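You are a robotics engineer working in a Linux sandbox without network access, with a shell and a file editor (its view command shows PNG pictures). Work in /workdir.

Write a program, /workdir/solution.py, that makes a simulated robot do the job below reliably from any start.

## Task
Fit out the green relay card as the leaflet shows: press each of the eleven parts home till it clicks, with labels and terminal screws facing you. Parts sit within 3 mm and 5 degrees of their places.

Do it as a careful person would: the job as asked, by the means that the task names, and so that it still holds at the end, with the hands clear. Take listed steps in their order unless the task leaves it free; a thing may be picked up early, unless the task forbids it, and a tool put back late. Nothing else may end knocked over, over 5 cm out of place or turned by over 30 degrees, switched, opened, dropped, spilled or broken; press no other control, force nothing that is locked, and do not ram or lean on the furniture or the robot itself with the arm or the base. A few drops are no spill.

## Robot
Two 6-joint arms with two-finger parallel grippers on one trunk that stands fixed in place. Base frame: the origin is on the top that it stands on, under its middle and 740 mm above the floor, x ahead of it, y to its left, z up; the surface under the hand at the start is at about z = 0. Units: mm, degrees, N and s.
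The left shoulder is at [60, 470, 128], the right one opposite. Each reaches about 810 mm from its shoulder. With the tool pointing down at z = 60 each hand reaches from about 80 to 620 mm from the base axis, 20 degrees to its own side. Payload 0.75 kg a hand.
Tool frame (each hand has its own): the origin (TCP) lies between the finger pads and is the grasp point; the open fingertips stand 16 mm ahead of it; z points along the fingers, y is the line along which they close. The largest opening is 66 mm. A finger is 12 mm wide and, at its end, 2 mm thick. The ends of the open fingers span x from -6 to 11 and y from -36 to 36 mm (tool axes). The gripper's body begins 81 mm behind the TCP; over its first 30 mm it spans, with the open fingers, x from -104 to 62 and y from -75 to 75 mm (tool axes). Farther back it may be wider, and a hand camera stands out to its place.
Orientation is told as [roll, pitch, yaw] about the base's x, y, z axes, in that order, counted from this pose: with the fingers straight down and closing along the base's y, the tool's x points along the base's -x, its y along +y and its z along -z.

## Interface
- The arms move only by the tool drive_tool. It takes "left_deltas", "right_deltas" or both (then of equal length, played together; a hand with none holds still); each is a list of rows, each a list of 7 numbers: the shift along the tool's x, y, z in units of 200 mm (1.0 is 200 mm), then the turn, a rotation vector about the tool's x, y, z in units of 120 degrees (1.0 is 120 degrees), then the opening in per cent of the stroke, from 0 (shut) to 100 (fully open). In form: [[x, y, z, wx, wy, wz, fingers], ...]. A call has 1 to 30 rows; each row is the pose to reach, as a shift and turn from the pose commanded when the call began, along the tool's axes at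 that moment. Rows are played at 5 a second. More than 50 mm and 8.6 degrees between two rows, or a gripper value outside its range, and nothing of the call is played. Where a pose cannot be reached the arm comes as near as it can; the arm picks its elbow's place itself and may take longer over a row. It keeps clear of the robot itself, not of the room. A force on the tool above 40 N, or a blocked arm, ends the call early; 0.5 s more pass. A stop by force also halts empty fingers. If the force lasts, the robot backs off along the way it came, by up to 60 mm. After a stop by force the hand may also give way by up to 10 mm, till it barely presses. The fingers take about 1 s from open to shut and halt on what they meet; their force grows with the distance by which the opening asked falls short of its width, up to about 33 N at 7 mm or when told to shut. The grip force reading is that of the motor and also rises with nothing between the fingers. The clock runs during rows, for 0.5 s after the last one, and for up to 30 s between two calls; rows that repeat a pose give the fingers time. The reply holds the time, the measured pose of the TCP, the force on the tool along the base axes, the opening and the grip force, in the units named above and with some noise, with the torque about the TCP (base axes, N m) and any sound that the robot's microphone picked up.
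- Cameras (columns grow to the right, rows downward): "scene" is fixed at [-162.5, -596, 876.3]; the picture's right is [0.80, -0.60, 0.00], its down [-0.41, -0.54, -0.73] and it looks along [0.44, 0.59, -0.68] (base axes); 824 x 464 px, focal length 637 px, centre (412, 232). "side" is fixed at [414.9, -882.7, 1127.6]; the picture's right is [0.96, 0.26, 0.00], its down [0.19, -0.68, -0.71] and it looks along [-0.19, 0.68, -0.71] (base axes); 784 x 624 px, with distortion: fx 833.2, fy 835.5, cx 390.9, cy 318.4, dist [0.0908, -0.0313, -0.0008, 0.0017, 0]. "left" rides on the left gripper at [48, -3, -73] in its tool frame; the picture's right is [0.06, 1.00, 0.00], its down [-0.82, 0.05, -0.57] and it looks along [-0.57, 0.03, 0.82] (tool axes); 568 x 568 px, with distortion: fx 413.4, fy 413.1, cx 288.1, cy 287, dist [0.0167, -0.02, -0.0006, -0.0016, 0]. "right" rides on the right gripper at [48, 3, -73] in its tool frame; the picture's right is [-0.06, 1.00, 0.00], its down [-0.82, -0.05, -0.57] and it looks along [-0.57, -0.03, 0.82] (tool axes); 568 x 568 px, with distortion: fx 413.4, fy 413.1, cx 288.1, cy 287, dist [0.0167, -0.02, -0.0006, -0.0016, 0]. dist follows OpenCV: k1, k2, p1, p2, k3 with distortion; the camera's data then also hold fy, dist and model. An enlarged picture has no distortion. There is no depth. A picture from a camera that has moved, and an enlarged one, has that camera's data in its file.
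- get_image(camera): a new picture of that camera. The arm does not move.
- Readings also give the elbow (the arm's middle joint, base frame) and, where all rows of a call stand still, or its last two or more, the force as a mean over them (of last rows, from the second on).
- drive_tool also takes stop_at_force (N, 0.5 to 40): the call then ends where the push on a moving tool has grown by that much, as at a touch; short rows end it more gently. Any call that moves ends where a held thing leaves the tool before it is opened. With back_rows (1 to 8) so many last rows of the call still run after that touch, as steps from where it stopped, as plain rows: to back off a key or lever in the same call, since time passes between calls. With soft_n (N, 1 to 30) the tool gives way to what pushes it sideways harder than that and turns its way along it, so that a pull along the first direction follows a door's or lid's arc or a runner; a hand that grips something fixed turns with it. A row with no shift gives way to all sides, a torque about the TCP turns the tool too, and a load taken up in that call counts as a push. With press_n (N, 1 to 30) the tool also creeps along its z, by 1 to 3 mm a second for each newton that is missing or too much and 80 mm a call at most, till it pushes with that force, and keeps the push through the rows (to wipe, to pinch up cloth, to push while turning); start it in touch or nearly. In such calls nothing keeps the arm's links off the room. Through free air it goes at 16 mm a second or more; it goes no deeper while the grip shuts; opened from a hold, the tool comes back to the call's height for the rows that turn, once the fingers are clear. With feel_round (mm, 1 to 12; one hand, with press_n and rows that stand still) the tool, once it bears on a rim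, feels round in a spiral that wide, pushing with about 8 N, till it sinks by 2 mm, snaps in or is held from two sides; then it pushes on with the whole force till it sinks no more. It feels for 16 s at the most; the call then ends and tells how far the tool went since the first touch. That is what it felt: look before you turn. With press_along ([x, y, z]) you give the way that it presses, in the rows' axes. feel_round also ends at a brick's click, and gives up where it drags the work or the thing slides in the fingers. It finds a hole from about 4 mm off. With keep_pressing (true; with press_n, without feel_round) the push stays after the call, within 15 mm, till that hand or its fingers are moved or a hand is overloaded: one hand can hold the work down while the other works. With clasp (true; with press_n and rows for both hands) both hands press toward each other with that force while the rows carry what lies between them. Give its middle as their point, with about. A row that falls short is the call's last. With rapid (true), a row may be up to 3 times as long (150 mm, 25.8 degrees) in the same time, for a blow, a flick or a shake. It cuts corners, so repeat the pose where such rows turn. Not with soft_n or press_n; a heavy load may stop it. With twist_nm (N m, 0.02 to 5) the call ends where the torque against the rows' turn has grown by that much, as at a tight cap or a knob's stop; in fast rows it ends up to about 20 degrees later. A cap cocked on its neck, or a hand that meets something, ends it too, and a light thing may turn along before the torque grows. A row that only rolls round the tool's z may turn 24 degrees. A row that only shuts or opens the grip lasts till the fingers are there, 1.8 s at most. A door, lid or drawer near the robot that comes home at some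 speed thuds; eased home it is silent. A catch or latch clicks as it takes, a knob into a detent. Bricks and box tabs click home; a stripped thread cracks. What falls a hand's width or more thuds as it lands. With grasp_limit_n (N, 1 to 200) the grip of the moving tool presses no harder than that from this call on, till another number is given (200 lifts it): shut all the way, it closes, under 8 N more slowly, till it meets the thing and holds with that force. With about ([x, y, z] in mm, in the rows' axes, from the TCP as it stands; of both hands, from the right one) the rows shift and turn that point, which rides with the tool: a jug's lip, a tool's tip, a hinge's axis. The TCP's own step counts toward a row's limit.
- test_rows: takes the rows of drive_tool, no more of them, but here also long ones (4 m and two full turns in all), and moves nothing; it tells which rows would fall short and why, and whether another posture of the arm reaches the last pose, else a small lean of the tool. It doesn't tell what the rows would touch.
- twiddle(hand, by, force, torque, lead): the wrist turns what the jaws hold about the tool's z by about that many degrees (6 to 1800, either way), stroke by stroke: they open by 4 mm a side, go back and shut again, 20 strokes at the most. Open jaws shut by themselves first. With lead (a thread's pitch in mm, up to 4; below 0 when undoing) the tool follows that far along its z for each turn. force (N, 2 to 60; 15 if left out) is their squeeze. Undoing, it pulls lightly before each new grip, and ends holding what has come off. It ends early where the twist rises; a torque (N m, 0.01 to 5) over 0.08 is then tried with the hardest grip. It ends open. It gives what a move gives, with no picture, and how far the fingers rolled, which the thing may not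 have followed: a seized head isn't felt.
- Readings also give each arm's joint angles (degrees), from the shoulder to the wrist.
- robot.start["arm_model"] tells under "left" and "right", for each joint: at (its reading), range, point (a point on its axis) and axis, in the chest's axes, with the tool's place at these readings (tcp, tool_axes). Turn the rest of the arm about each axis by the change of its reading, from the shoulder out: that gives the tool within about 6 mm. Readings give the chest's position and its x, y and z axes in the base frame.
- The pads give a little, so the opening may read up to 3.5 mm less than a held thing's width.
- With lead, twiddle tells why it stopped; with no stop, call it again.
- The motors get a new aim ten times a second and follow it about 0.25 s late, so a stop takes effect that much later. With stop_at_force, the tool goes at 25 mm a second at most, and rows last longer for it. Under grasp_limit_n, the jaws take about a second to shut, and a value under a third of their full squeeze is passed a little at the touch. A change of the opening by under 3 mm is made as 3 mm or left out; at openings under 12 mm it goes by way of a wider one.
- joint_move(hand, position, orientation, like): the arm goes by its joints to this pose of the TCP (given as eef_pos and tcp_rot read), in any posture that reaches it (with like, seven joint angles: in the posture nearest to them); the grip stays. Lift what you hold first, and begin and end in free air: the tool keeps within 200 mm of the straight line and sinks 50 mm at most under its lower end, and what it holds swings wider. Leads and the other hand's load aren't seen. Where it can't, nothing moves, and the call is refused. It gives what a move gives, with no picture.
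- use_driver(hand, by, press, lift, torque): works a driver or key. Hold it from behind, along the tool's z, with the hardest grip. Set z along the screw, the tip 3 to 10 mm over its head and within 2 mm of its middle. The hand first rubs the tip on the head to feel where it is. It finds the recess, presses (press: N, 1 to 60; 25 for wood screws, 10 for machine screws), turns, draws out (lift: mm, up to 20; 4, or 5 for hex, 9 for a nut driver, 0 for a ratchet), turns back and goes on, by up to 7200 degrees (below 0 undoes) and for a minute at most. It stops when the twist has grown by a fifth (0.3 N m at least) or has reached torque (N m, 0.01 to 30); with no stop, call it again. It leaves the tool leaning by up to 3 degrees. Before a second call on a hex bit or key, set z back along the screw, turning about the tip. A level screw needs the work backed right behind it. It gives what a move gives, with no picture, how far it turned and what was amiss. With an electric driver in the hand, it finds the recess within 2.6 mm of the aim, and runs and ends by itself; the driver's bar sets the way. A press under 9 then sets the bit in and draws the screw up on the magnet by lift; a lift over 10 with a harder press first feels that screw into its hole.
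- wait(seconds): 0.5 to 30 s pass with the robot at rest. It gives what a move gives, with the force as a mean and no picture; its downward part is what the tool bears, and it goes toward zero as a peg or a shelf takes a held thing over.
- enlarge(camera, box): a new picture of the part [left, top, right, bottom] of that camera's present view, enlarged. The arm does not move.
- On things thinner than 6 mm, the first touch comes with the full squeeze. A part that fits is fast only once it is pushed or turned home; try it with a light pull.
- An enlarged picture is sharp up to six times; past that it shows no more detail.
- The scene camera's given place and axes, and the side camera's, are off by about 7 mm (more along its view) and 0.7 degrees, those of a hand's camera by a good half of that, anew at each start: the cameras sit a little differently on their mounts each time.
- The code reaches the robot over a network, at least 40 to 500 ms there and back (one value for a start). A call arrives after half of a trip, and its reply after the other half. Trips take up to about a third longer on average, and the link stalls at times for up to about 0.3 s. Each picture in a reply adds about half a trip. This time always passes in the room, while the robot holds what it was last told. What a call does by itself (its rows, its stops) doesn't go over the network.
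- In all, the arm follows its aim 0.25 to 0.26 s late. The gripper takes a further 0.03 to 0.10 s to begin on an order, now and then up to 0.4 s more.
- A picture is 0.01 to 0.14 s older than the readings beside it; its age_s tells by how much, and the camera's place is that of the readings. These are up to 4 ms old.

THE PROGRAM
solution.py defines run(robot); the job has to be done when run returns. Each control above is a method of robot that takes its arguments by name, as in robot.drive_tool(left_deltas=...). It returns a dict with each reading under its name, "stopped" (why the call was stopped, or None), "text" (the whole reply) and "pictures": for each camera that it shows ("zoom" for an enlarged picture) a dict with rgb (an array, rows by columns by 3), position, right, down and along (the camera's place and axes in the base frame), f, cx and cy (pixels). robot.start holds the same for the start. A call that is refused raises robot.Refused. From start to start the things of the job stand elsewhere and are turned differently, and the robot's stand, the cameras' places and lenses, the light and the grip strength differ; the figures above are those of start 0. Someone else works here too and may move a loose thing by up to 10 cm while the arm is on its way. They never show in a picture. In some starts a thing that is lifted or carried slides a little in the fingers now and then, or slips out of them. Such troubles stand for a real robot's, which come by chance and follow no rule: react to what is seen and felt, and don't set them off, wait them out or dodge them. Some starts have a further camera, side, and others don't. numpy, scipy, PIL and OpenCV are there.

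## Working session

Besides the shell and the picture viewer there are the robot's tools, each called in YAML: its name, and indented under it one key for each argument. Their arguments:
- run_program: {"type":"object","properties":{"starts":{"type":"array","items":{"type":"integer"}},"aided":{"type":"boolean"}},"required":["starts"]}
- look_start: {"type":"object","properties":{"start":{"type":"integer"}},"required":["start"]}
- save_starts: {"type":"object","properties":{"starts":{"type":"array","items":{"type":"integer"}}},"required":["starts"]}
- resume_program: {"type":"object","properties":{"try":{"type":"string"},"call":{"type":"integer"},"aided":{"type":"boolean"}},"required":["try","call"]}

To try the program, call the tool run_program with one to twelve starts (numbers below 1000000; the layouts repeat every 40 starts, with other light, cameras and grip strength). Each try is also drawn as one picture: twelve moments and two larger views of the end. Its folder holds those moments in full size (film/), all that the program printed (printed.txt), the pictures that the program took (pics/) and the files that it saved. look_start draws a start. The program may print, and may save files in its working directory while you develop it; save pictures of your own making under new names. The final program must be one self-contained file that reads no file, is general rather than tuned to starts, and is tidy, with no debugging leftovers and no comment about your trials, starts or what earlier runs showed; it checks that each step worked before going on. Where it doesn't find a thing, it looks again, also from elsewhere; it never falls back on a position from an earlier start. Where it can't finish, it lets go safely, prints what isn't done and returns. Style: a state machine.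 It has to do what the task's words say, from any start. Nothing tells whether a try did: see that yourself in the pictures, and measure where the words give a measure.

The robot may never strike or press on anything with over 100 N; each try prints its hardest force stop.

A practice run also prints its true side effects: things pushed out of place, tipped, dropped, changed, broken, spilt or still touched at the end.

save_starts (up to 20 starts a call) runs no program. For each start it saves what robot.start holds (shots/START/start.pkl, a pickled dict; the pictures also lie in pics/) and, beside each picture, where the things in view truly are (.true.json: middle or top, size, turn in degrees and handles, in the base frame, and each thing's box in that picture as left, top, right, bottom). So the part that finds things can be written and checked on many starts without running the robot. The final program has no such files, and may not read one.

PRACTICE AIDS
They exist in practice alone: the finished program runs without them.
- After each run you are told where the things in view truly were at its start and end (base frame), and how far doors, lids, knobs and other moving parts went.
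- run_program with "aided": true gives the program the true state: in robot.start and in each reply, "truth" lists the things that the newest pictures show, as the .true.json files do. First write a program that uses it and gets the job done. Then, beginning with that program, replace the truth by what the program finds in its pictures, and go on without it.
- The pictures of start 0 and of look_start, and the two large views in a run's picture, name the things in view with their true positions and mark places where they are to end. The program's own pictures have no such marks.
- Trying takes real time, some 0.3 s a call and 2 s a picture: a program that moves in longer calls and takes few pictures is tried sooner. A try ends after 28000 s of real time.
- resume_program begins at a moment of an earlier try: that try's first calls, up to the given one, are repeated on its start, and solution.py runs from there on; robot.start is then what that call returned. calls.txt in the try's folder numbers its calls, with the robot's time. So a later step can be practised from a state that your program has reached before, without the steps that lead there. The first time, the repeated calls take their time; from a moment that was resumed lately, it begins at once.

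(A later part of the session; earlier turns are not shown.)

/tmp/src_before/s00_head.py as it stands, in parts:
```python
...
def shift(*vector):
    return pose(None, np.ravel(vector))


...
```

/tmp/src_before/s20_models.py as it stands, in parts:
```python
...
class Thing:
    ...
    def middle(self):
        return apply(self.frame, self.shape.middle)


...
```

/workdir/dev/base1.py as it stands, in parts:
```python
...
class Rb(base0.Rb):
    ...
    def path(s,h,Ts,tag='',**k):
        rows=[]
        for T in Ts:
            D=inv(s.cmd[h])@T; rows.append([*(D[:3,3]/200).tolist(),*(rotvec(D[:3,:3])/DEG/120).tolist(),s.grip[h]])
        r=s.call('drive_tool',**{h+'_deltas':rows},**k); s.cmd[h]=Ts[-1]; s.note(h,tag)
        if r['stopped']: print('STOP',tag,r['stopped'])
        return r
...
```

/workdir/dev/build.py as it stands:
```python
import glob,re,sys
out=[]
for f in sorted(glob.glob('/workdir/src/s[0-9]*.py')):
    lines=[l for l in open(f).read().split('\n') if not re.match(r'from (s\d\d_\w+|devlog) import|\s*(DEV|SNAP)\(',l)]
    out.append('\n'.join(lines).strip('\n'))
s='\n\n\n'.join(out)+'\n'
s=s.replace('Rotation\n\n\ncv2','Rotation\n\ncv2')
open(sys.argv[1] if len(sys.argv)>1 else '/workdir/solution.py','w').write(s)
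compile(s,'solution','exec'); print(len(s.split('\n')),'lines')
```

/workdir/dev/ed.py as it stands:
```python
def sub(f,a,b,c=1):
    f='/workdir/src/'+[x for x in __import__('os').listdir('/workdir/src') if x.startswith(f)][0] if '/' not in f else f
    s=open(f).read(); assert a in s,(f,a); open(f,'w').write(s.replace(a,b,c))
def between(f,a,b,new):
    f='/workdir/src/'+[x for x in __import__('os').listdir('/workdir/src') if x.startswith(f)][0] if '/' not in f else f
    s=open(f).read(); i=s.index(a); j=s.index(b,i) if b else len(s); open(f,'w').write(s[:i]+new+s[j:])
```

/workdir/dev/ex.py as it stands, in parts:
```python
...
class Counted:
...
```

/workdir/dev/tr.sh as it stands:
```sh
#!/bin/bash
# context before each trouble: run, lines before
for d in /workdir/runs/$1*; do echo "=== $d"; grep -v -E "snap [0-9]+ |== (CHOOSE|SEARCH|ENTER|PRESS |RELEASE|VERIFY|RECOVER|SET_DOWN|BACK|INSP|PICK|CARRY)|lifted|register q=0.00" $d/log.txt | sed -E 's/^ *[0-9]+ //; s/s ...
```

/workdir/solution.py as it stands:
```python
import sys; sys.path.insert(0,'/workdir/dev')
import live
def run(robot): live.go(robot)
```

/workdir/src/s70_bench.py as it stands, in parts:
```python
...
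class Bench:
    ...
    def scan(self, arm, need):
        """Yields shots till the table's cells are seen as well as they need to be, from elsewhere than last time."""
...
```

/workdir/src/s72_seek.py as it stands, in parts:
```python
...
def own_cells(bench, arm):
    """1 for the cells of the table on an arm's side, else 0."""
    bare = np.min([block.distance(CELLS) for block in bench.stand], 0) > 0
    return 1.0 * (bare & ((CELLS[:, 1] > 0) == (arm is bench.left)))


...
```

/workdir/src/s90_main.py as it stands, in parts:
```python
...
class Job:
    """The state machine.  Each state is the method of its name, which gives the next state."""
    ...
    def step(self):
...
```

run_program:
  starts: [446,452,472,464,443,467,453,450]

```text
start 446: the program ran to its end; ended at 755 s after 475 calls; force stops 0; side effects: none; picture: runs/046_start446/film.png
truly, at the start (base frame, mm): plug-in relay middle [138.0, 268.0, 21.0], turned 91.0 degrees; plug-in relay middle [321.0, 279.0, 21.0], turned 93.0 degrees; plug-in relay middle [388.0, 57.0, 21.0], turned -178.0 degrees; timer module middle [67.0, 293.0, 24.0], turned 54.0 degrees; processor module middle [390.0, 289.0, 11.0], turned -105.0 degrees; orange terminal block middle [436.0, -258.0, 12.0], turned -4.0 degrees; green terminal block middle [224.0, -85.0, 8.0], turned 72.0 degrees; grey terminal block middle [141.0, -180.0, 12.0], turned -47.0 degrees; red fuse middle [398.0, -80.0, 3.0], turned -161.0 degrees; beige fuse middle [181.0, -133.0, 3.0], turned 98.0 degrees; fuse cover middle [146.0, -239.0, 16.0], turned -170.0 degrees; parts holder middle [310.0, -135.0, 7.0], turned -90.0 degrees; leaflet middle [536.0, 51.0, 133.0], turned -89.0 degrees; scrap tray middle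 [280.0, -365.0, 15.0], turned -90.0 degrees; clogged element middle [390.0, -440.0, 18.0], turned 90.0 degrees
truly, at the end (base frame, mm): plug-in relay middle [310.0, -17.0, 41.0], turned -90.0 degrees; plug-in relay middle [310.0, 99.0, 41.0], turned -90.0 degrees; plug-in relay middle [310.0, 157.0, 41.0], turned -89.0 degrees; timer module middle [310.0, 41.0, 44.0], turned -90.0 degrees; processor module middle [252.0, 15.0, 27.0], turned -90.0 degrees; orange terminal block middle [189.0, 155.0, 31.0], turned -90.0 degrees; green terminal block middle [189.0, 90.0, 31.0], turned -89.0 degrees; grey terminal block middle [189.0, 5.0, 31.0], turned -90.0 degrees; red fuse middle [252.0, 145.0, 31.0], turned 90.0 degrees; beige fuse middle [252.0, 119.0, 31.0], turned 90.0 degrees; fuse cover middle [252.0, 132.0, 32.0], turned -90.0 degrees; clogged element middle [390.0, -440.0, 18.0], turned 90.0 degrees; scrap tray middle [280.0, -365.0, 15.0], turned -90.0 degrees; leaflet middle [541.0, -560.0, 133.0], turned -90.0 degrees; parts holder middle [310.0, -135.0, 7.0], turned -90.0 degrees
All eleven parts are home.

start 452: the program ran to its end; ended at 926 s after 554 calls; force stops 0; side effects: none; picture: runs/046_start452/film.png
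truly, at the start (base frame, mm): plug-in relay middle [282.0, 276.0, 21.0], turned -123.0 degrees; plug-in relay middle [120.0, 316.0, 21.0], turned -31.0 degrees; plug-in relay middle [167.0, 193.0, 21.0], turned -155.0 degrees; timer module middle [355.0, 284.0, 24.0], turned 129.0 degrees; processor module middle [367.0, 511.0, 11.0], turned 67.0 degrees; orange terminal block middle [155.0, -54.0, 12.0], turned -98.0 degrees; green terminal block middle [198.0, -85.0, 8.0], turned 18.0 degrees; grey terminal block middle [107.0, -59.0, 12.0], turned 67.0 degrees; red fuse middle [179.0, 42.0, 3.0], turned -11.0 degrees; beige fuse middle [367.0, -27.0, 3.0], turned 139.0 degrees; fuse cover middle [125.0, 73.0, 16.0], turned -61.0 degrees; clogged element middle [440.0, -390.0, 18.0], turned 90.0 degrees; leaflet middle [591.0, -510.0, 133.0], turned -90.0 degrees; scrap tray middle [330.0, -315.0, 15.0], turned -90.0 degrees; leaflet middle [540.0, 213.0, 133.0], turned -86.0 degrees; parts holder middle [360.0, -85.0, 7.0], turned -90.0 degrees
truly, at the end (base frame, mm): plug-in relay middle [360.0, 207.0, 41.0], turned -90.0 degrees; plug-in relay middle [360.0, 33.0, 41.0], turned -90.0 degrees; plug-in relay middle [360.0, 149.0, 41.0], turned -90.0 degrees; timer module middle [360.0, 91.0, 44.0], turned -90.0 degrees; processor module middle [302.0, 65.0, 27.0], turned -90.0 degrees; orange terminal block middle [239.0, 205.0, 31.0], turned -90.0 degrees; green terminal block middle [239.0, 140.0, 31.0], turned -90.0 degrees; grey terminal block middle [239.0, 55.0, 31.0], turned -90.0 degrees; red fuse middle [302.0, 195.0, 31.0], turned -90.0 degrees; beige fuse middle [302.0, 169.0, 31.0], turned 90.0 degrees; fuse cover middle [302.0, 182.0,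 32.0], turned -90.0 degrees; clogged element middle [440.0, -390.0, 18.0], turned 90.0 degrees; scrap tray middle [330.0, -315.0, 15.0], turned -90.0 degrees; leaflet middle [591.0, -510.0, 133.0], turned -90.0 degrees; leaflet middle [540.0, 213.0, 133.0], turned -86.0 degrees
red fuse: the hand was stopped on its way: stopped in row 28 (left hand): the held thing left the tool; the commanded pose is now the measured one
red fuse: the hand was stopped on its way: stopped in row 17 (left hand): the held thing left the tool; the commanded pose is now the measured one
All eleven parts are home.

start 472: the program ran to its end; ended at 828 s after 454 calls; force stops 0; side effects: none; picture: runs/046_start472/film.png
truly, at the start (base frame, mm): plug-in relay middle [352.0, 239.0, 21.0], turned 55.0 degrees; plug-in relay middle [371.0, 382.0, 21.0], turned -151.0 degrees; plug-in relay middle [249.0, 380.0, 21.0], turned 0.0 degrees; timer module middle [268.0, 317.0, 24.0], turned 146.0 degrees; processor module middle [97.0, 172.0, 11.0], turned 95.0 degrees; orange terminal block middle [178.0, -182.0, 12.0], turned 25.0 degrees; green terminal block middle [129.0, 113.0, 8.0], turned -63.0 degrees; grey terminal block middle [108.0, -28.0, 12.0], turned 173.0 degrees; red fuse middle [399.0, -48.0, 3.0], turned 110.0 degrees; beige fuse middle [130.0, 20.0, 3.0], turned 155.0 degrees; fuse cover middle [232.0, -239.0, 16.0], turned 2.0 degrees; parts holder middle [310.0, -135.0, 7.0], turned -90.0 degrees; leaflet middle [532.0, 183.0, 133.0], turned -92.0 degrees; scrap tray middle [280.0, -365.0, 15.0], turned -90.0 degrees
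truly, at the end (base frame, mm): plug-in relay middle [310.0, 157.0, 41.0], turned -90.0 degrees; plug-in relay middle [310.0, -17.0, 41.0], turned -90.0 degrees; plug-in relay middle [310.0, 99.0, 41.0], turned -90.0 degrees; timer module middle [310.0, 41.0, 44.0], turned -90.0 degrees; processor module middle [252.0, 15.0, 27.0], turned -90.0 degrees; orange terminal block middle [189.0, 155.0, 31.0], turned -90.0 degrees; green terminal block middle [189.0, 90.0, 31.0], turned -90.0 degrees; grey terminal block middle [189.0, 5.0, 31.0], turned -90.0 degrees; red fuse middle [252.0, 145.0, 31.0], turned 90.0 degrees; beige fuse middle [252.0, 119.0, 31.0], turned 89.0 degrees; fuse cover middle [252.0, 132.0, 32.0], turned 90.0 degrees; clogged element middle [390.0, -440.0, 18.0], turned 90.0 degrees; scrap tray middle [280.0, -365.0, 15.0], turned -90.0 degrees; leaflet middle [541.0, -560.0, 133.0], turned -90.0 degrees; parts holder middle [310.0, -135.0, 7.0], turned -90.0 degrees; leaflet middle [532.0, 183.0, 133.0], turned -92.0 degrees
All eleven parts are home.

start 464: the program ran to its end; ended at 929 s after 517 calls; force stops 0; side effects: none; picture: runs/046_start464/film.png
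truly, at the start (base frame, mm): plug-in relay middle [142.0, 159.0, 21.0], turned 84.0 degrees; plug-in relay middle [444.0, 332.0, 21.0], turned 169.0 degrees; plug-in relay middle [380.0, 74.0, 21.0], turned 16.0 degrees; timer module middle [271.0, 398.0, 24.0], turned -124.0 degrees; processor module middle [295.0, 277.0, 11.0], turned 144.0 degrees; orange terminal block middle [330.0, -202.0, 12.0], turned 82.0 degrees; green terminal block middle [228.0, -167.0, 8.0], turned -178.0 degrees; grey terminal block middle [389.0, 218.0, 12.0], turned 148.0 degrees; red fuse middle [301.0, -65.0, 3.0], turned -17.0 degrees; beige fuse middle [110.0, 110.0, 3.0], turned 179.0 degrees; fuse cover middle [264.0, -197.0, 16.0], turned 8.0 degrees; leaflet middle [541.0, 70.0, 133.0], turned -90.0 degrees; parts holder middle [277.0, -106.0, 7.0], turned -76.0 degrees; scrap tray middle [280.0, -365.0, 15.0], turned -90.0 degrees; clogged element middle [390.0, -440.0, 18.0], turned 90.0 degrees
truly, at the end (base frame, mm): plug-in relay middle [310.0, -17.0, 41.0], turned -90.0 degrees; plug-in relay middle [310.0, 157.0, 41.0], turned -90.0 degrees; plug-in relay middle [310.0, 99.0, 41.0], turned -90.0 degrees; timer module middle [310.0, 41.0, 44.0], turned -90.0 degrees; processor module middle [252.0, 15.0, 27.0], turned -90.0 degrees; orange terminal block middle [189.0, 155.0, 31.0], turned -91.0 degrees; green terminal block middle [189.0, 90.0, 31.0], turned -90.0 degrees; grey terminal block middle [189.0, 5.0, 31.0], turned -90.0 degrees; red fuse middle [252.0, 145.0, 31.0], turned -90.0 degrees; beige fuse middle [252.0, 119.0, 31.0], turned -90.0 degrees; fuse cover middle [252.0, 132.0, 32.0], turned 90.0 degrees; clogged element middle [390.0, -440.0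, 18.0], turned 90.0 degrees; scrap tray middle [280.0, -365.0, 15.0], turned -90.0 degrees; leaflet middle [541.0, -560.0, 133.0], turned -90.0 degrees; parts holder middle [265.0, -120.0, 7.0], turned -76.0 degrees
All eleven parts are home.

start 443: the program ran to its end; ended at 805 s after 509 calls; force stops 0; side effects: none; picture: runs/046_start443/film.png
truly, at the start (base frame, mm): plug-in relay middle [214.0, 320.0, 21.0], turned 154.0 degrees; plug-in relay middle [96.0, 327.0, 21.0], turned -58.0 degrees; plug-in relay middle [324.0, 365.0, 21.0], turned 114.0 degrees; timer module middle [390.0, 27.0, 24.0], turned -128.0 degrees; processor module middle [375.0, 441.0, 11.0], turned -170.0 degrees; orange terminal block middle [432.0, -195.0, 12.0], turned -7.0 degrees; green terminal block middle [117.0, -218.0, 8.0], turned -64.0 degrees; grey terminal block middle [532.0, -207.0, 12.0], turned 90.0 degrees; red fuse middle [318.0, -235.0, 3.0], turned 107.0 degrees; beige fuse middle [319.0, -96.0, 3.0], turned 150.0 degrees; fuse cover middle [391.0, -296.0, 16.0], turned -116.0 degrees; parts holder middle [274.0, -141.0, 7.0], turned -86.0 degrees; leaflet middle [552.0, 62.0, 133.0], turned -90.0 degrees; scrap tray middle [280.0, -365.0, 15.0], turned -90.0 degrees
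truly, at the end (base frame, mm): plug-in relay middle [310.0, 157.0, 41.0], turned -90.0 degrees; plug-in relay middle [310.0, 99.0, 41.0], turned -90.0 degrees; plug-in relay middle [310.0, -17.0, 41.0], turned -90.0 degrees; timer module middle [310.0, 41.0, 44.0], turned -90.0 degrees; processor module middle [252.0, 15.0, 27.0], turned -90.0 degrees; orange terminal block middle [189.0, 155.0, 31.0], turned -90.0 degrees; green terminal block middle [189.0, 90.0, 31.0], turned -90.0 degrees; grey terminal block middle [189.0, 5.0, 31.0], turned -90.0 degrees; red fuse middle [252.0, 145.0, 31.0], turned 90.0 degrees; beige fuse middle [252.0, 119.0, 31.0], turned 90.0 degrees; fuse cover middle [252.0, 132.0, 32.0], turned -90.0 degrees; clogged element middle [390.0, -440.0, 18.0], turned 90.0 degrees; scrap tray middle [280.0, -365.0, 15.0], turned -90.0 degrees; leaflet middle [541.0, -560.0, 133.0], turned -90.0 degrees; parts holder middle [274.0, -141.0, 7.0], turned -86.0 degrees
All eleven parts are home.

start 467: the program ran to its end; ended at 872 s after 472 calls; force stops 0; side effects: none; picture: runs/046_start467/film.png
truly, at the start (base frame, mm): plug-in relay middle [143.0, 168.0, 21.0], turned 107.0 degrees; plug-in relay middle [155.0, 315.0, 21.0], turned -165.0 degrees; plug-in relay middle [330.0, 236.0, 21.0], turned 41.0 degrees; timer module middle [80.0, 195.0, 24.0], turned 105.0 degrees; processor module middle [252.0, 345.0, 11.0], turned 36.0 degrees; orange terminal block middle [185.0, -71.0, 12.0], turned 153.0 degrees; green terminal block middle [142.0, -122.0, 8.0], turned 64.0 degrees; grey terminal block middle [90.0, 13.0, 12.0], turned -64.0 degrees; red fuse middle [360.0, -5.0, 3.0], turned 111.0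 degrees; beige fuse middle [525.0, -143.0, 3.0], turned -77.0 degrees; fuse cover middle [370.0, -234.0, 16.0], turned 148.0 degrees; parts holder middle [310.0, -135.0, 7.0], turned -90.0 degrees; leaflet middle [536.0, 109.0, 133.0], turned -87.0 degrees; scrap tray middle [280.0, -365.0, 15.0], turned -90.0 degrees; clogged element middle [390.0, -440.0, 18.0], turned 90.0 degrees
truly, at the end (base frame, mm): plug-in relay middle [310.0, 99.0, 41.0], turned -90.0 degrees; plug-in relay middle [310.0, -17.0, 41.0], turned -90.0 degrees; plug-in relay middle [310.0, 157.0, 41.0], turned -90.0 degrees; timer module middle [310.0, 41.0, 44.0], turned -90.0 degrees; processor module middle [252.0, 15.0, 27.0], turned -90.0 degrees; orange terminal block middle [189.0, 155.0, 31.0], turned -90.0 degrees; green terminal block middle [189.0, 90.0, 31.0], turned -90.0 degrees; grey terminal block middle [189.0, 5.0, 31.0], turned -90.0 degrees; red fuse middle [252.0, 145.0, 32.0], turned -90.0 degrees; beige fuse middle [252.0, 119.0, 31.0], turned 90.0 degrees; fuse cover middle [252.0, 132.0, 32.0], turned -90.0 degrees; clogged element middle [390.0, -440.0, 18.0], turned 90.0 degrees; scrap tray middle [280.0, -365.0, 15.0], turned -90.0 degrees; leaflet middle [541.0, -560.0, 133.0], turned -90.0 degrees; parts holder middle [310.0, -135.0, 7.0], turned -90.0 degrees
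All eleven parts are home.

start 453: the program ran to its end; ended at 971 s after 579 calls; force stops 0; side effects: none; picture: runs/046_start453/film.png
truly, at the start (base frame, mm): plug-in relay middle [300.0, 398.0, 21.0], turned -14.0 degrees; plug-in relay middle [53.0, 206.0, 21.0], turned 63.0 degrees; plug-in relay middle [141.0, 146.0, 21.0], turned 33.0 degrees; timer module middle [303.0, 237.0, 24.0], turned -179.0 degrees; processor module middle [380.0, 250.0, 11.0], turned 83.0 degrees; orange terminal block middle [387.0, -161.0, 17.0], turned 171.0 degrees; green terminal block middle [494.0, -231.0, 12.0], turned -100.0 degrees; grey terminal block middle [124.0, -41.0, 12.0], turned 128.0 degrees; red fuse middle [305.0, -224.0, 3.0], turned -77.0 degrees; beige fuse middle [328.0, -100.0, 3.0], turned 137.0 degrees; fuse cover middle [125.0, -149.0, 16.0], turned -128.0 degrees; parts holder middle [310.0, -135.0, 7.0], turned -90.0 degrees; leaflet middle [541.0, 68.0, 133.0], turned -92.0 degrees; scrap tray middle [280.0, -365.0, 15.0], turned -90.0 degrees; clogged element middle [390.0, -440.0, 18.0], turned 90.0 degrees
truly, at the end (base frame, mm): plug-in relay middle [310.0, 99.0, 41.0], turned -90.0 degrees; plug-in relay middle [310.0, -17.0, 41.0], turned -90.0 degrees; plug-in relay middle [310.0, 157.0, 41.0], turned -90.0 degrees; timer module middle [310.0, 41.0, 44.0], turned -90.0 degrees; processor module middle [252.0, 15.0, 27.0], turned -90.0 degrees; orange terminal block middle [189.0, 155.0, 31.0], turned -90.0 degrees; green terminal block middle [189.0, 90.0, 31.0], turned -90.0 degrees; grey terminal block middle [189.0, 5.0, 31.0], turned -90.0 degrees; red fuse middle [252.0, 145.0, 31.0], turned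 90.0 degrees; beige fuse middle [252.0, 119.0, 31.0], turned 90.0 degrees; fuse cover middle [252.0, 132.0, 32.0], turned 90.0 degrees; clogged element middle [390.0, -440.0, 18.0], turned 90.0 degrees; scrap tray middle [280.0, -365.0, 15.0], turned -90.0 degrees; leaflet middle [541.0, -560.0, 133.0], turned -90.0 degrees; parts holder middle [310.0, -135.0, 7.0], turned -90.0 degrees
processor module: the hand was stopped on its way: stopped in row 30 (left hand): the held thing left the tool; the commanded pose is now the measured one
grey terminal block: it no longer lies as it did
grey terminal block: it is not where it was thought to be
grey terminal block: it has slid too far in the fingers
All eleven parts are home.

start 450: the program ran to its end; ended at 874 s after 511 calls; force stops 0; side effects: none; picture: runs/046_start450/film.png
truly, at the start (base frame, mm): plug-in relay middle [119.0, 253.0, 21.0], turned 53.0 degrees; plug-in relay middle [236.0, 429.0, 21.0], turned 105.0 degrees; plug-in relay middle [412.0, 247.0, 21.0], turned 85.0 degrees; timer module middle [312.0, 342.0, 24.0], turned 128.0 degrees; processor module middle [430.0, 369.0, 11.0], turned -64.0 degrees; orange terminal block middle [112.0, -45.0, 12.0], turned 8.0 degrees; green terminal block middle [375.0, -192.0, 8.0], turned -99.0 degrees; grey terminal block middle [193.0, -78.0, 12.0], turned 156.0 degrees; red fuse middle [314.0, -178.0, 3.0], turned 179.0 degrees; beige fuse middle [258.0, -36.0, 3.0], turned 56.0 degrees; fuse cover middle [133.0, 39.0, 16.0], turned 72.0 degrees; parts holder middle [360.0, -85.0, 7.0], turned -90.0 degrees; leaflet middle [592.0, 156.0, 133.0], turned -88.0 degrees; scrap tray middle [330.0, -315.0, 15.0], turned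 -90.0 degrees; clogged element middle [440.0, -390.0, 18.0], turned 90.0 degrees
truly, at the end (base frame, mm): plug-in relay middle [360.0, 33.0, 41.0], turned -90.0 degrees; plug-in relay middle [360.0, 207.0, 41.0], turned -90.0 degrees; plug-in relay middle [360.0, 149.0, 41.0], turned -90.0 degrees; timer module middle [360.0, 91.0, 44.0], turned -90.0 degrees; processor module middle [302.0, 65.0, 27.0], turned -90.0 degrees; orange terminal block middle [239.0, 205.0, 31.0], turned -90.0 degrees; green terminal block middle [239.0, 140.0, 31.0], turned -90.0 degrees; grey terminal block middle [239.0, 55.0, 31.0], turned -90.0 degrees; red fuse middle [302.0, 195.0, 31.0], turned 90.0 degrees; beige fuse middle [302.0, 169.0, 31.0], turned 90.0 degrees; fuse cover middle [302.0, 182.0, 32.0], turned 90.0 degrees; scrap tray middle [330.0, -315.0, 15.0], turned -90.0 degrees; clogged element middle [440.0, -390.0, 18.0], turned 90.0 degrees; leaflet middle [591.0, -510.0, 133.0], turned -90.0 degrees
relay: the fingers did not get hold of it
relay: it is not where it was thought to be
All eleven parts are home.
```

```bash
cd /workdir; for d in runs/046*; do echo "== $d"; grep -E "recalibrate" $d/log.txt | awk '$5>0.45 && $6>150' | cut -c1-110 | awk '{printf "%s q%s s%d d%s %s %s; ", substr($4,1,1),$5,$6,$7,$8,$9} END{print ""}'; grep spotted $d/log.txt | head -11 | sed -E 's/.*#([0-9]+) spotted [a-z ]+ ([0-9.]+) .*/\1:\2/' | tr '\n' ' '; echo; done; bash dev/tr.sh 046 6 2 | cut -c1-150
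```

```text
== runs/046_start443
l q0.65 s341 d[-0.7 0.8 -1.4; l q0.90 s200 d[1.4 0.0 -3.5; l q0.74 s1061 d[0.3 0.3 0.4; r q0.63 s258 d[9.5 2.3 -4.4; r q0.69 s459 d[4.3 -0.7 4.0; 
78:0.84 78:0.75 78:0.75 78:0.73 78:0.65 78:0.83 78:0.83 78:0.85 78:0.85 78:0.87 78:0.77 
== runs/046_start446
l q0.73 s1643 d[1.3 0.4 0.7; l q0.76 s940 d[-0.0 -0.9 0.9; l q0.82 s412 d[-0.9 -0.8 3.2; r q0.72 s545 d[-7.0 -2.4 1.9; 
78:0.63 78:0.70 78:0.80 78:0.78 78:0.64 78:0.78 78:0.80 78:0.68 78:0.74 78:0.81 78:0.87 
== runs/046_start450
l q0.70 s865 d[1.4 -0.4 2.3; l q0.83 s503 d[0.2 1.3 2.3; l q0.91 s424 d[-0.6 -1.3 6.9; l q0.77 s187 d[-1.3 1.3 -0.1; 
78:0.72 78:0.74 78:0.75 78:0.70 78:0.56 78:0.81 78:0.68 78:0.81 78:0.86 78:0.80 78:0.65 
== runs/046_start452
l q0.73 s623 d[1.3 0.8 2.0; l q0.75 s403 d[-1.7 1.6 1.8; l q0.70 s298 d[-0.2 1.0 2.3; l q0.76 s195 d[-1.5 1.7 -0.0; r q0.82 s274 d[-9.2 10.8 -20.0; 
78:0.86 78:0.75 78:0.73 78:0.67 78:0.66 78:0.72 78:0.76 78:0.76 78:0.86 78:0.84 78:0.60 
== runs/046_start453
l q0.76 s1608 d[-0.6 0.0 0.8; l q0.84 s304 d[-0.0 0.9 2.0; r q0.72 s424 d[1.7 4.4 1.5; 
78:0.67 78:0.79 78:0.70 78:0.68 78:0.63 78:0.68 78:0.82 78:0.79 78:0.82 78:0.76 78:0.75 
== runs/046_start464
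l q0.58 s216 d[-8.9 -3.7 -9.6; l q0.67 s1278 d[-0.9 -0.7 0.6; l q0.56 s1434 d[-0.5 1.3 -0.7; r q0.52 s263 d[0.7 2.5 1.9; 
74:0.64 74:0.76 74:0.81 74:0.72 74:0.64 74:0.69 74:0.70 74:0.87 74:0.75 74:0.77 74:0.83 
== runs/046_start467
l q0.84 s460 d[-0.9 1.4 3.4; l q0.79 s584 d[1.0 1.2 2.7; l q0.93 s469 d[0.6 2.4 5.1; l q0.73 s172 d[-2.4 3.6 17.9; r q0.77 s574 d[-1.5 -1.5 0.9; r q0.82 s776 d[0.5 -1.7 1.8; r q0.80 s491 d[0.1 0.5 2.3; 
83:0.61 83:0.71 83:0.77 83:0.73 83:0.62 83:0.82 83:0.78 83:0.89 83:0.78 83:0.89 83:0.99 
== runs/046_start472
l q0.66 s306 d[-0.4 0.5 -1.8; l q0.92 s189 d[3.4 0.7 -11.5; l q0.83 s516 d[-0.4 -0.6 3.1; 
71:0.72 71:0.74 71:0.82 71:0.77 71:0.77 71:0.78 71:0.61 71:0.76 71:0.79 71:0.82 71:1.00 
=== /workdir/runs/046_start443
=== /workdir/runs/046_start446
=== /workdir/runs/046_start450
#233 inspect relay [0.81 0.52 0.50 0.44] [235.7 429.8 -0.2 | -0.4 -0.2 105.0] moved=[2.0 0.09]
#233 move left 0.26 True [-4.9 0.0 43.1 | 179.8 0.0 7.9] 41.50 [360.9 208.0 20.0 | 0.0 0.0 -89.8]
#237 pregrasp 0.82 [-0.9 -1.3 -0.7 | -1.3 2.1 -0.4]
#239    line up [0.44 -0.36 0.54] force=[-1.30 -0.10 0.90]
#240 down [-0.35 -0.06 0.08] further=0 force=[0.30 -0.40 1.80]
#241 shut 0.00 24.10 [0.48 -0.39 1.17] width=27.50
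#242 TROUBLE the fingers did not get hold of it
#246 inspect relay [0.15 0.14 0.12 0.12] [215.8 417.6 18.3 | 0.4 -127.6 -126.9] moved=[22.0 1.96]
#246 TROUBLE it is not where it was thought to be
#250 spotted relay 0.74 [247.0 365.8 0.3 | -0.4 -0.1 113.8]
#254 inspect relay [0.76 0.49 0.48 0.47] [246.4 366.1 -0.3 | -0.4 -0.3 113.9] moved=[0.89 0.00]
=== /workdir/runs/046_start452
#137 pregrasp 0.91 [-0.4 -2.6 -0.9 | -0.1 0.3 0.1]
#139    line up [0.48 -0.15 0.24] force=[0.50 0.70 1.60]
#140 down [0.32 -0.15 -2.4] further=1.02 force=[-8.9 3.6 17.6]
#141 shut 17.80 32.80 [-1.22 -0.03 -2.4] width=18.60
#143   SOUND heard: thud
#143 STOP []
#145 TROUBLE  on its way: stopped in row 28 (left hand): the held thing left the tool; the commanded pose is now the measured one
#149 spotted red fuse 0.68 [325.6 183.0 14.1 | -21.0 11.5 3.5]
#153 register q=0.95  tool=[0.3 0.3 -0.0 | 0.0 0.2 0.1]
--
#153 move left 5.00 False [-17.3 0.0 8.3 | 127.3 0.0 127.3] 23.60 [337.7 366.8 1.8 | -77.1 60.7 80.5]
#157 pregrasp 0.92 [-1.2 -0.3 1.0 | -0.2 0.4 -0.3]
#159    line up [0.41 -0.22 0.14] force=[0.10 0.00 1.90]
#160 down [0.09 -0.25 0.01] further=0 force=[-2.4 2.4 0.00]
#161 shut 17.80 32.90 [-0.74 0.93 -0.30] width=18.60
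#163 STOP []
#165 TROUBLE  on its way: stopped in row 17 (left hand): the held thing left the tool; the commanded pose is now the measured one
#171 spotted red fuse 0.59 [238.5 312.0 1.5 | 66.3 70.5 -67.1]
#175 register q=0.83  tool=[2.1 3.6 4.8 | 0.7 0.1 -0.3]
=== /workdir/runs/046_start453
#82 move left 0.49 True [-10.0 -3.5 33.3 | 127.3 127.3 0.0] 38.00 [254.4 14.3 16.0 | 0.0 -0.0 -90.2]
#86 pregrasp 0.86 [0.9 -0.6 0.0 | -0.4 0.0 -0.4]
#88    line up [0.41 -0.61 -0.48] force=[0.80 -0.70 1.90]
#89 down [-0.18 -0.08 -0.40] further=0 force=[0.20 0.20 1.30]
#90 shut 22.80 32.70 [-0.09 -0.39 0.10] width=24.00
#92 STOP []
#94 TROUBLE  on its way: stopped in row 30 (left hand): the held thing left the tool; the commanded pose is now the measured one
#98 spotted processor module 0.80 [263.1 35.7 15.2 | 1.0 -1.1 -81.1]
#102 register q=0.87  tool=[-0.2 0.3 -0.3 | -0.0 -0.1 0.0]
--
#382 register q=0.89  tool=[0.2 0.1 -0.3 | -0.2 0.0 0.1]
#382 seat 0.93 [0.2 0.0 -0.3 | -0.2 -0.2 0.0]
#386 register q=0.99  tool=[0.5 -0.1 0.7 | 0.1 0.2 -0.1]
#386 inspect grey t [0.87 0.67 0.67 0.59] [126.1 -41.8 0.3 | 0.0 0.1 127.6] moved=[1.16 0.00]
#386 move right 0.42 True [-3.5 0.0 35.2 | 180.0 0.0 -0.0] 29.00 [191.9 4.5 18.7 | 0.0 -0.0 -90.2]
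#392 pregrasp 0.09 [0.7 -1.6 -0.0 | 0.1 0.0 -0.7]
#392 TROUBLE it no longer lies as it did
#396 register q=0.99  tool=[0.4 0.9 0.2 | 0.1 0.2 -0.1]
#396 inspect grey t [0.24 0.23 0.19 0.18] [127.6 -54.2 8.0 | 68.8 -69.1 -69.4] moved=[16.8 2.7]
#396 TROUBLE it is not where it was thought to be
#400 spotted grey t 0.81 [38.8 -89.3 7.5 | 33.9 107.5 107.0]
#404 inspect grey t [0.96 0.69 0.63 0.57] [39.0 -90.7 7.2 | 33.1 107.9 106.7] moved=[1.41 0.01]
--
#433    line up [0.69 -0.69 0.40] force=[-1.10 0.30 1.20]
#434 down [0.60 -0.06 0.85] further=0 force=[0.00 0.20 1.00]
#435 shut 29.20 33.40 [0.72 -0.08 1.34] width=30.48
#440 register q=0.89  tool=[0.2 0.7 -0.2 | 0.1 0.1 -0.0]
#440    ways 4 first=0.84
#440 in hand 0.84 slip=[-2.0 0.0 -1.4 | -0.1 -4.7 -0.0] gap=29.20
#440 TROUBLE it has slid too far in the fingers
#443 set down [-0.61 -0.43 -1.53] force=[1.30 -2.8 6.8]
#450 inspect grey t [0.83 0.57 0.52 0.50] [115.9 -120.4 7.2 | 52.9 -85.7 -90.3] moved=[25.7 1.52]
=== /workdir/runs/046_start464
=== /workdir/runs/046_start467
=== /workdir/runs/046_start472
```

```bash
cd /workdir; python dev/build.py; python dev/unused.py; cp solution.py dev/cand_047.py; wc -l solution.py; awk 'length>120' solution.py; grep -n -E "DEV|SNAP|open\(|import " solution.py; diff dev/cand_043.py solution.py
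```

```text
2652 lines
never read: [('run', 2648), ('choose', 2513), ('make_room', 2557), ('press', 2581), ('release', 2600), ('verify', 2606), ('press_again', 2613), ('recover', 2618), ('finish', 2635)]
dups []
default never overridden __init__ rounding
default never overridden __init__ drawn
default never overridden __init__ lines
default never overridden __init__ balance
long Counter({120: 1})
[]
2651 solution.py
    frames = np.array([thing.frame] + [shift(SLIDE * rot(EZ * yaw * DEG)[0]) @ thing.frame for yaw in range(0, 360, 15)])
7:import itertools
8:from contextlib import suppress
9:from dataclasses import dataclass, field
10:from enum import Enum, auto
11:from functools import lru_cache, partial
13:import cv2
14:import numpy as np
15:from scipy.spatial import ConvexHull
16:from scipy.spatial.transform import Rotation
1646c1646,1647
<             ways = [rated(views, kind, frame, prior) for _, frame in ways[:3] for prior in (LYING, ANYHOW)]
---
>             alone = ways[0][0] - 0.12, ways[0][1]  # glare may spoil the other views
>             ways = [alone] + [rated(views, kind, frame, prior) for _, frame in ways[:3] for prior in (LYING, ANYHOW)]
1656a1658
> CARD_VIEWS = 4
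1678c1680
<         self.out = set(self.arms)
---
>         self.out, self.seen_from = set(self.arms), np.zeros_like(CELLS)
1761c1763
<     def calibrate(self, arm, count):
---
>     def calibrate(self, arm):
1764c1766
<         for attempt in range(count + 6):
---
>         for attempt in range(CARD_VIEWS + 6):
1768,1772c1770,1774
<             joints = arm.linkage.solve(tools)
<             novelty = np.min([norm(joints - posture) for posture in postures] + [np.full(len(tools), 1.5)], 0)
<             steepness = -(tools @ arm.mount)[:, 2, 2]
<             best = self.go_to_best(arm, tools, novelty + 2 * steepness - 0.15 * self.effort(arm, tools))
<             postures.append(joints[best])
---
>             cameras = tools @ arm.mount
>             traits = np.c_[arm.linkage.solve(tools), cameras[:, :3, 3] / 150]
>             novelty = np.min([norm(traits - posture) for posture in postures] + [np.full(len(tools), 2)], 0)
>             best = self.go_to_best(arm, tools, novelty - 2 * cameras[:, 2, 2] - 0.15 * self.effort(arm, tools))
>             postures.append(traits[best])
1783c1785
<             if seen == count:
---
>             if seen == CARD_VIEWS:
1787c1789,1796
<     def sight(self, arm, cameras, cells):
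---
>     def recalibrate(self, shot):
>         """Improves the calibration by a shot, if a good deal of the card shows in it."""
>         fit = fit_shape([shot], CARD, self.card, [16, 12, 8, 4, 2], 2, belief(10, DEG))
>         fit = fit_shape([shot], CARD, fit.frame, [4, 2, 1, 1], 2, belief(10, 2 * DEG))
>         if fit.quality > 0.55 and fit.support > 350:
>             self.calibration.add(shot, fit)
> 
>     def sight(self, arm, cameras):
1793c1802
<         toward = cells - cameras[:, None, :3, 3]
---
>         toward = CELLS - cameras[:, None, :3, 3]
1799,1800c1808,1809
<     def scan(self, arm, cells, need):
<         """Yields shots of the table till the cells are seen as well as they need to be."""
---
>     def scan(self, arm, need):
>         """Yields shots till the table's cells are seen as well as they need to be, from elsewhere than last time."""
1802c1811
<         targets = np.unique(np.round(cells[need > 0.3] / 90) * 90, axis=0)
---
>         targets = np.unique(np.round(CELLS[need > 0.3] / 90) * 90, axis=0)
1804,1805c1813,1815
<         sights = self.sight(arm, tools @ arm.mount, cells)
<         need = need.copy()
---
>         cameras, need = tools @ arm.mount, need.copy()
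>         sights = self.sight(arm, cameras)
>         novelty = np.clip(norm(cameras[:, None, :3, 3] - self.seen_from) / 150, 0.3, 1)
1807c1817
<             worth = sights @ need / (8 + self.effort(arm, tools))
---
>             worth = (sights * novelty) @ need / (8 + self.effort(arm, tools))
1810c1820,1821
<             need *= 1 - sights[best] * np.where(shot.unhidden(cells), 1, 0.7)
---
>             self.seen_from[need * sights[best] > 0.3] = cameras[best, :3, 3]
>             need *= 1 - sights[best] * np.where(shot.unhidden(CELLS), 1, 0.7)
1825,1826c1836,1837
<     for arm, count in ((bench.left, 4), (bench.right, 3)):
<         shots += bench.calibrate(arm, count)
---
>     for arm in bench.arms:
>         shots += bench.calibrate(arm)
1829,1830c1840,1843
<             need *= 1 - bench.sight(shot.arm, shot.arm.placed(shot).camera[None], CELLS)[0] * shot.unhidden(CELLS)
<         shots += bench.scan(arm, CELLS, need)
---
>             need *= 1 - bench.sight(shot.arm, shot.arm.placed(shot).camera[None])[0] * shot.unhidden(CELLS)
>         for shot in bench.scan(arm, need):
>             bench.recalibrate(shot)
>             shots.append(shot)
1832a1846,1847
>     for shot in shots + table_ends:
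>         shot.arm.placed(shot)
1835c1850,1854
<     spot_parts(bench, shots, 0.45)
---
>     spot_parts(bench, shots, 0.55)
>     if any(part.frame is None for part in bench.parts):
>         for arm in bench.arms:
>             shots += bench.scan(arm, own_cells(bench, arm))
>         spot_parts(bench, shots, 0.45)
1854c1873
<                 part = missing.pop()
---
>                 part = missing.pop(0)
1879c1898
<             for shot in bench.scan(arm, CELLS, near * own_cells(bench, arm)):
---
>             for shot in bench.scan(arm, near * own_cells(bench, arm)):
```

```bash
cd /workdir/dev; cat > _e.py <<'E'
from ed import *
sub('s85',"""    frames = np.array([thing.frame] + [shift(SLIDE * rot(EZ * yaw * DEG)[0]) @ thing.frame for yaw in range(0, 360, 15)])
""","""    frames = [np.eye(4)] + [shift(SLIDE * rot(EZ * yaw * DEG)[0]) for yaw in range(0, 360, 15)]
    frames = np.array(frames) @ thing.frame
""")
E
python _e.py; cat > ../solution.py <<'E'
import sys; sys.path.insert(0,'/workdir/dev')
import live
from live import *
import s72_seek
def run(robot):
    old=s72_seek.spot_parts
    s72_seek.spot_parts=lambda b,s,least: old(b,s,.72 if least==.55 else least)
    job=Job(Counted(robot,0)); job.step(); b=job.bench
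    s72_seek.spot_parts=old
    print([(p.kind.name[:5],p.frame is not None and p.middle.round().tolist()) for p in b.parts])
    for k in range(4):
        shots=list(b.scan(b.left,own_cells(b,b.left)))
        for p in b.parts[4:7]: p.frame=None
        DEV('scan',k); old(b,shots,.42)
        print([s.camera[:2,3].round().astype(int).tolist() for s in shots],[p.frame is not None and p.middle[:2].round().tolist() for p in b.parts[4:7]])
E
```

```text
(no output)
```

run_program:
  starts: [412]

```text
start 412: the program ran to its end; ended at 436 s after 252 calls; force stops 0; side effects: none; picture: runs/047_start412/film.png
truly, at the start (base frame, mm): plug-in relay middle [282.0, 276.0, 21.0], turned -123.0 degrees; plug-in relay middle [120.0, 316.0, 21.0], turned -31.0 degrees; plug-in relay middle [167.0, 193.0, 21.0], turned -155.0 degrees; timer module middle [355.0, 284.0, 24.0], turned 129.0 degrees; processor module middle [367.0, 511.0, 11.0], turned 67.0 degrees; orange terminal block middle [155.0, -54.0, 12.0], turned -98.0 degrees; green terminal block middle [198.0, -85.0, 8.0], turned 18.0 degrees; grey terminal block middle [107.0, -59.0, 12.0], turned 67.0 degrees; red fuse middle [179.0, 42.0, 3.0], turned -11.0 degrees; beige fuse middle [367.0, -27.0, 3.0], turned 139.0 degrees; fuse cover middle [125.0, 73.0, 16.0], turned -61.0 degrees; clogged element middle [440.0, -390.0, 18.0], turned 90.0 degrees; leaflet middle [591.0, -510.0, 133.0], turned -90.0 degrees; scrap tray middle [330.0, -315.0, 15.0], turned -90.0 degrees; leaflet middle [540.0, 213.0, 133.0], turned -86.0 degrees; parts holder middle [360.0, -85.0, 7.0], turned -90.0 degrees
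truly, at the end (base frame, mm): plug-in relay middle [282.0, 276.0, 21.0], turned -123.0 degrees; plug-in relay middle [120.0, 316.0, 21.0], turned -31.0 degrees; plug-in relay middle [167.0, 193.0, 21.0], turned -155.0 degrees; timer module middle [355.0, 284.0, 24.0], turned 129.0 degrees; processor module middle [367.0, 511.0, 11.0], turned 67.0 degrees; orange terminal block middle [155.0, -54.0, 12.0], turned -98.0 degrees; green terminal block middle [198.0, -85.0, 8.0], turned 18.0 degrees; grey terminal block middle [107.0, -59.0, 12.0], turned 67.0 degrees; red fuse middle [179.0, 42.0, 3.0], turned -11.0 degrees; beige fuse middle [367.0, -27.0, 3.0], turned 139.0 degrees; fuse cover middle [125.0, 73.0, 16.0], turned -61.0 degrees; clogged element middle [440.0, -390.0, 18.0], turned 90.0 degrees; scrap tray middle [330.0, -315.0, 15.0], turned -90.0 degrees; parts holder middle [360.0, -85.0, 7.0], turned -90.0 degrees; leaflet middle [591.0, -510.0, 133.0], turned -90.0 degrees; leaflet middle [540.0, 213.0, 133.0], turned -86.0 degrees
[('proce', [365.0, 513.0, 10.0]), ('red f', [178.0, 43.0, 2.0]), ('beige', [366.0, -25.0, 3.0]), ('fuse ', [123.0, 74.0, 16.0]), ('relay', [280.0, 277.0, 21.0]), ('relay', [166.0, 194.0, 21.0]), ('relay', [118.0, 316.0, 22.0]), ('timer', [354.0, 285.0, 23.0]), ('grey ', [107.0, -59.0, 13.0]), ('green', [199.0, -85.0, 8.0]), ('orang', [155.0, -54.0, 12.0])]
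[[270, 390], [360, 451], [179, 89], [455, 266], [209, 271], [355, 456]] [[280.0, 278.0], [166.0, 194.0], [285.0, 179.0]]
[[360, 270], [298, 180], [330, 181], [540, 451], [90, 361], [186, 365], [450, 90], [173, -85]] [[280.0, 277.0], [118.0, 316.0], [166.0, 194.0]]
[[360, 62], [359, 451], [90, 180], [450, 271], [359, 421], [275, 5], [89, 151], [536, 265]] [[166.0, 194.0], [280.0, 277.0], [118.0, 316.0]]
[[360, 271], [449, 331], [269, 211], [90, 361], [331, 179], [268, 539], [210, 90]] [[165.0, 194.0], [280.0, 277.0], [119.0, 317.0]]
```

```bash
cd /workdir; python dev/build.py; python dev/unused.py | head -3; cp solution.py dev/cand_048.py; awk 'length>120' solution.py
```

```text
2653 lines
never read: [('run', 2649), ('choose', 2514), ('make_room', 2558), ('press', 2582), ('release', 2601), ('verify', 2607), ('press_again', 2614), ('recover', 2619), ('finish', 2636)]
dups []
default never overridden __init__ rounding
```

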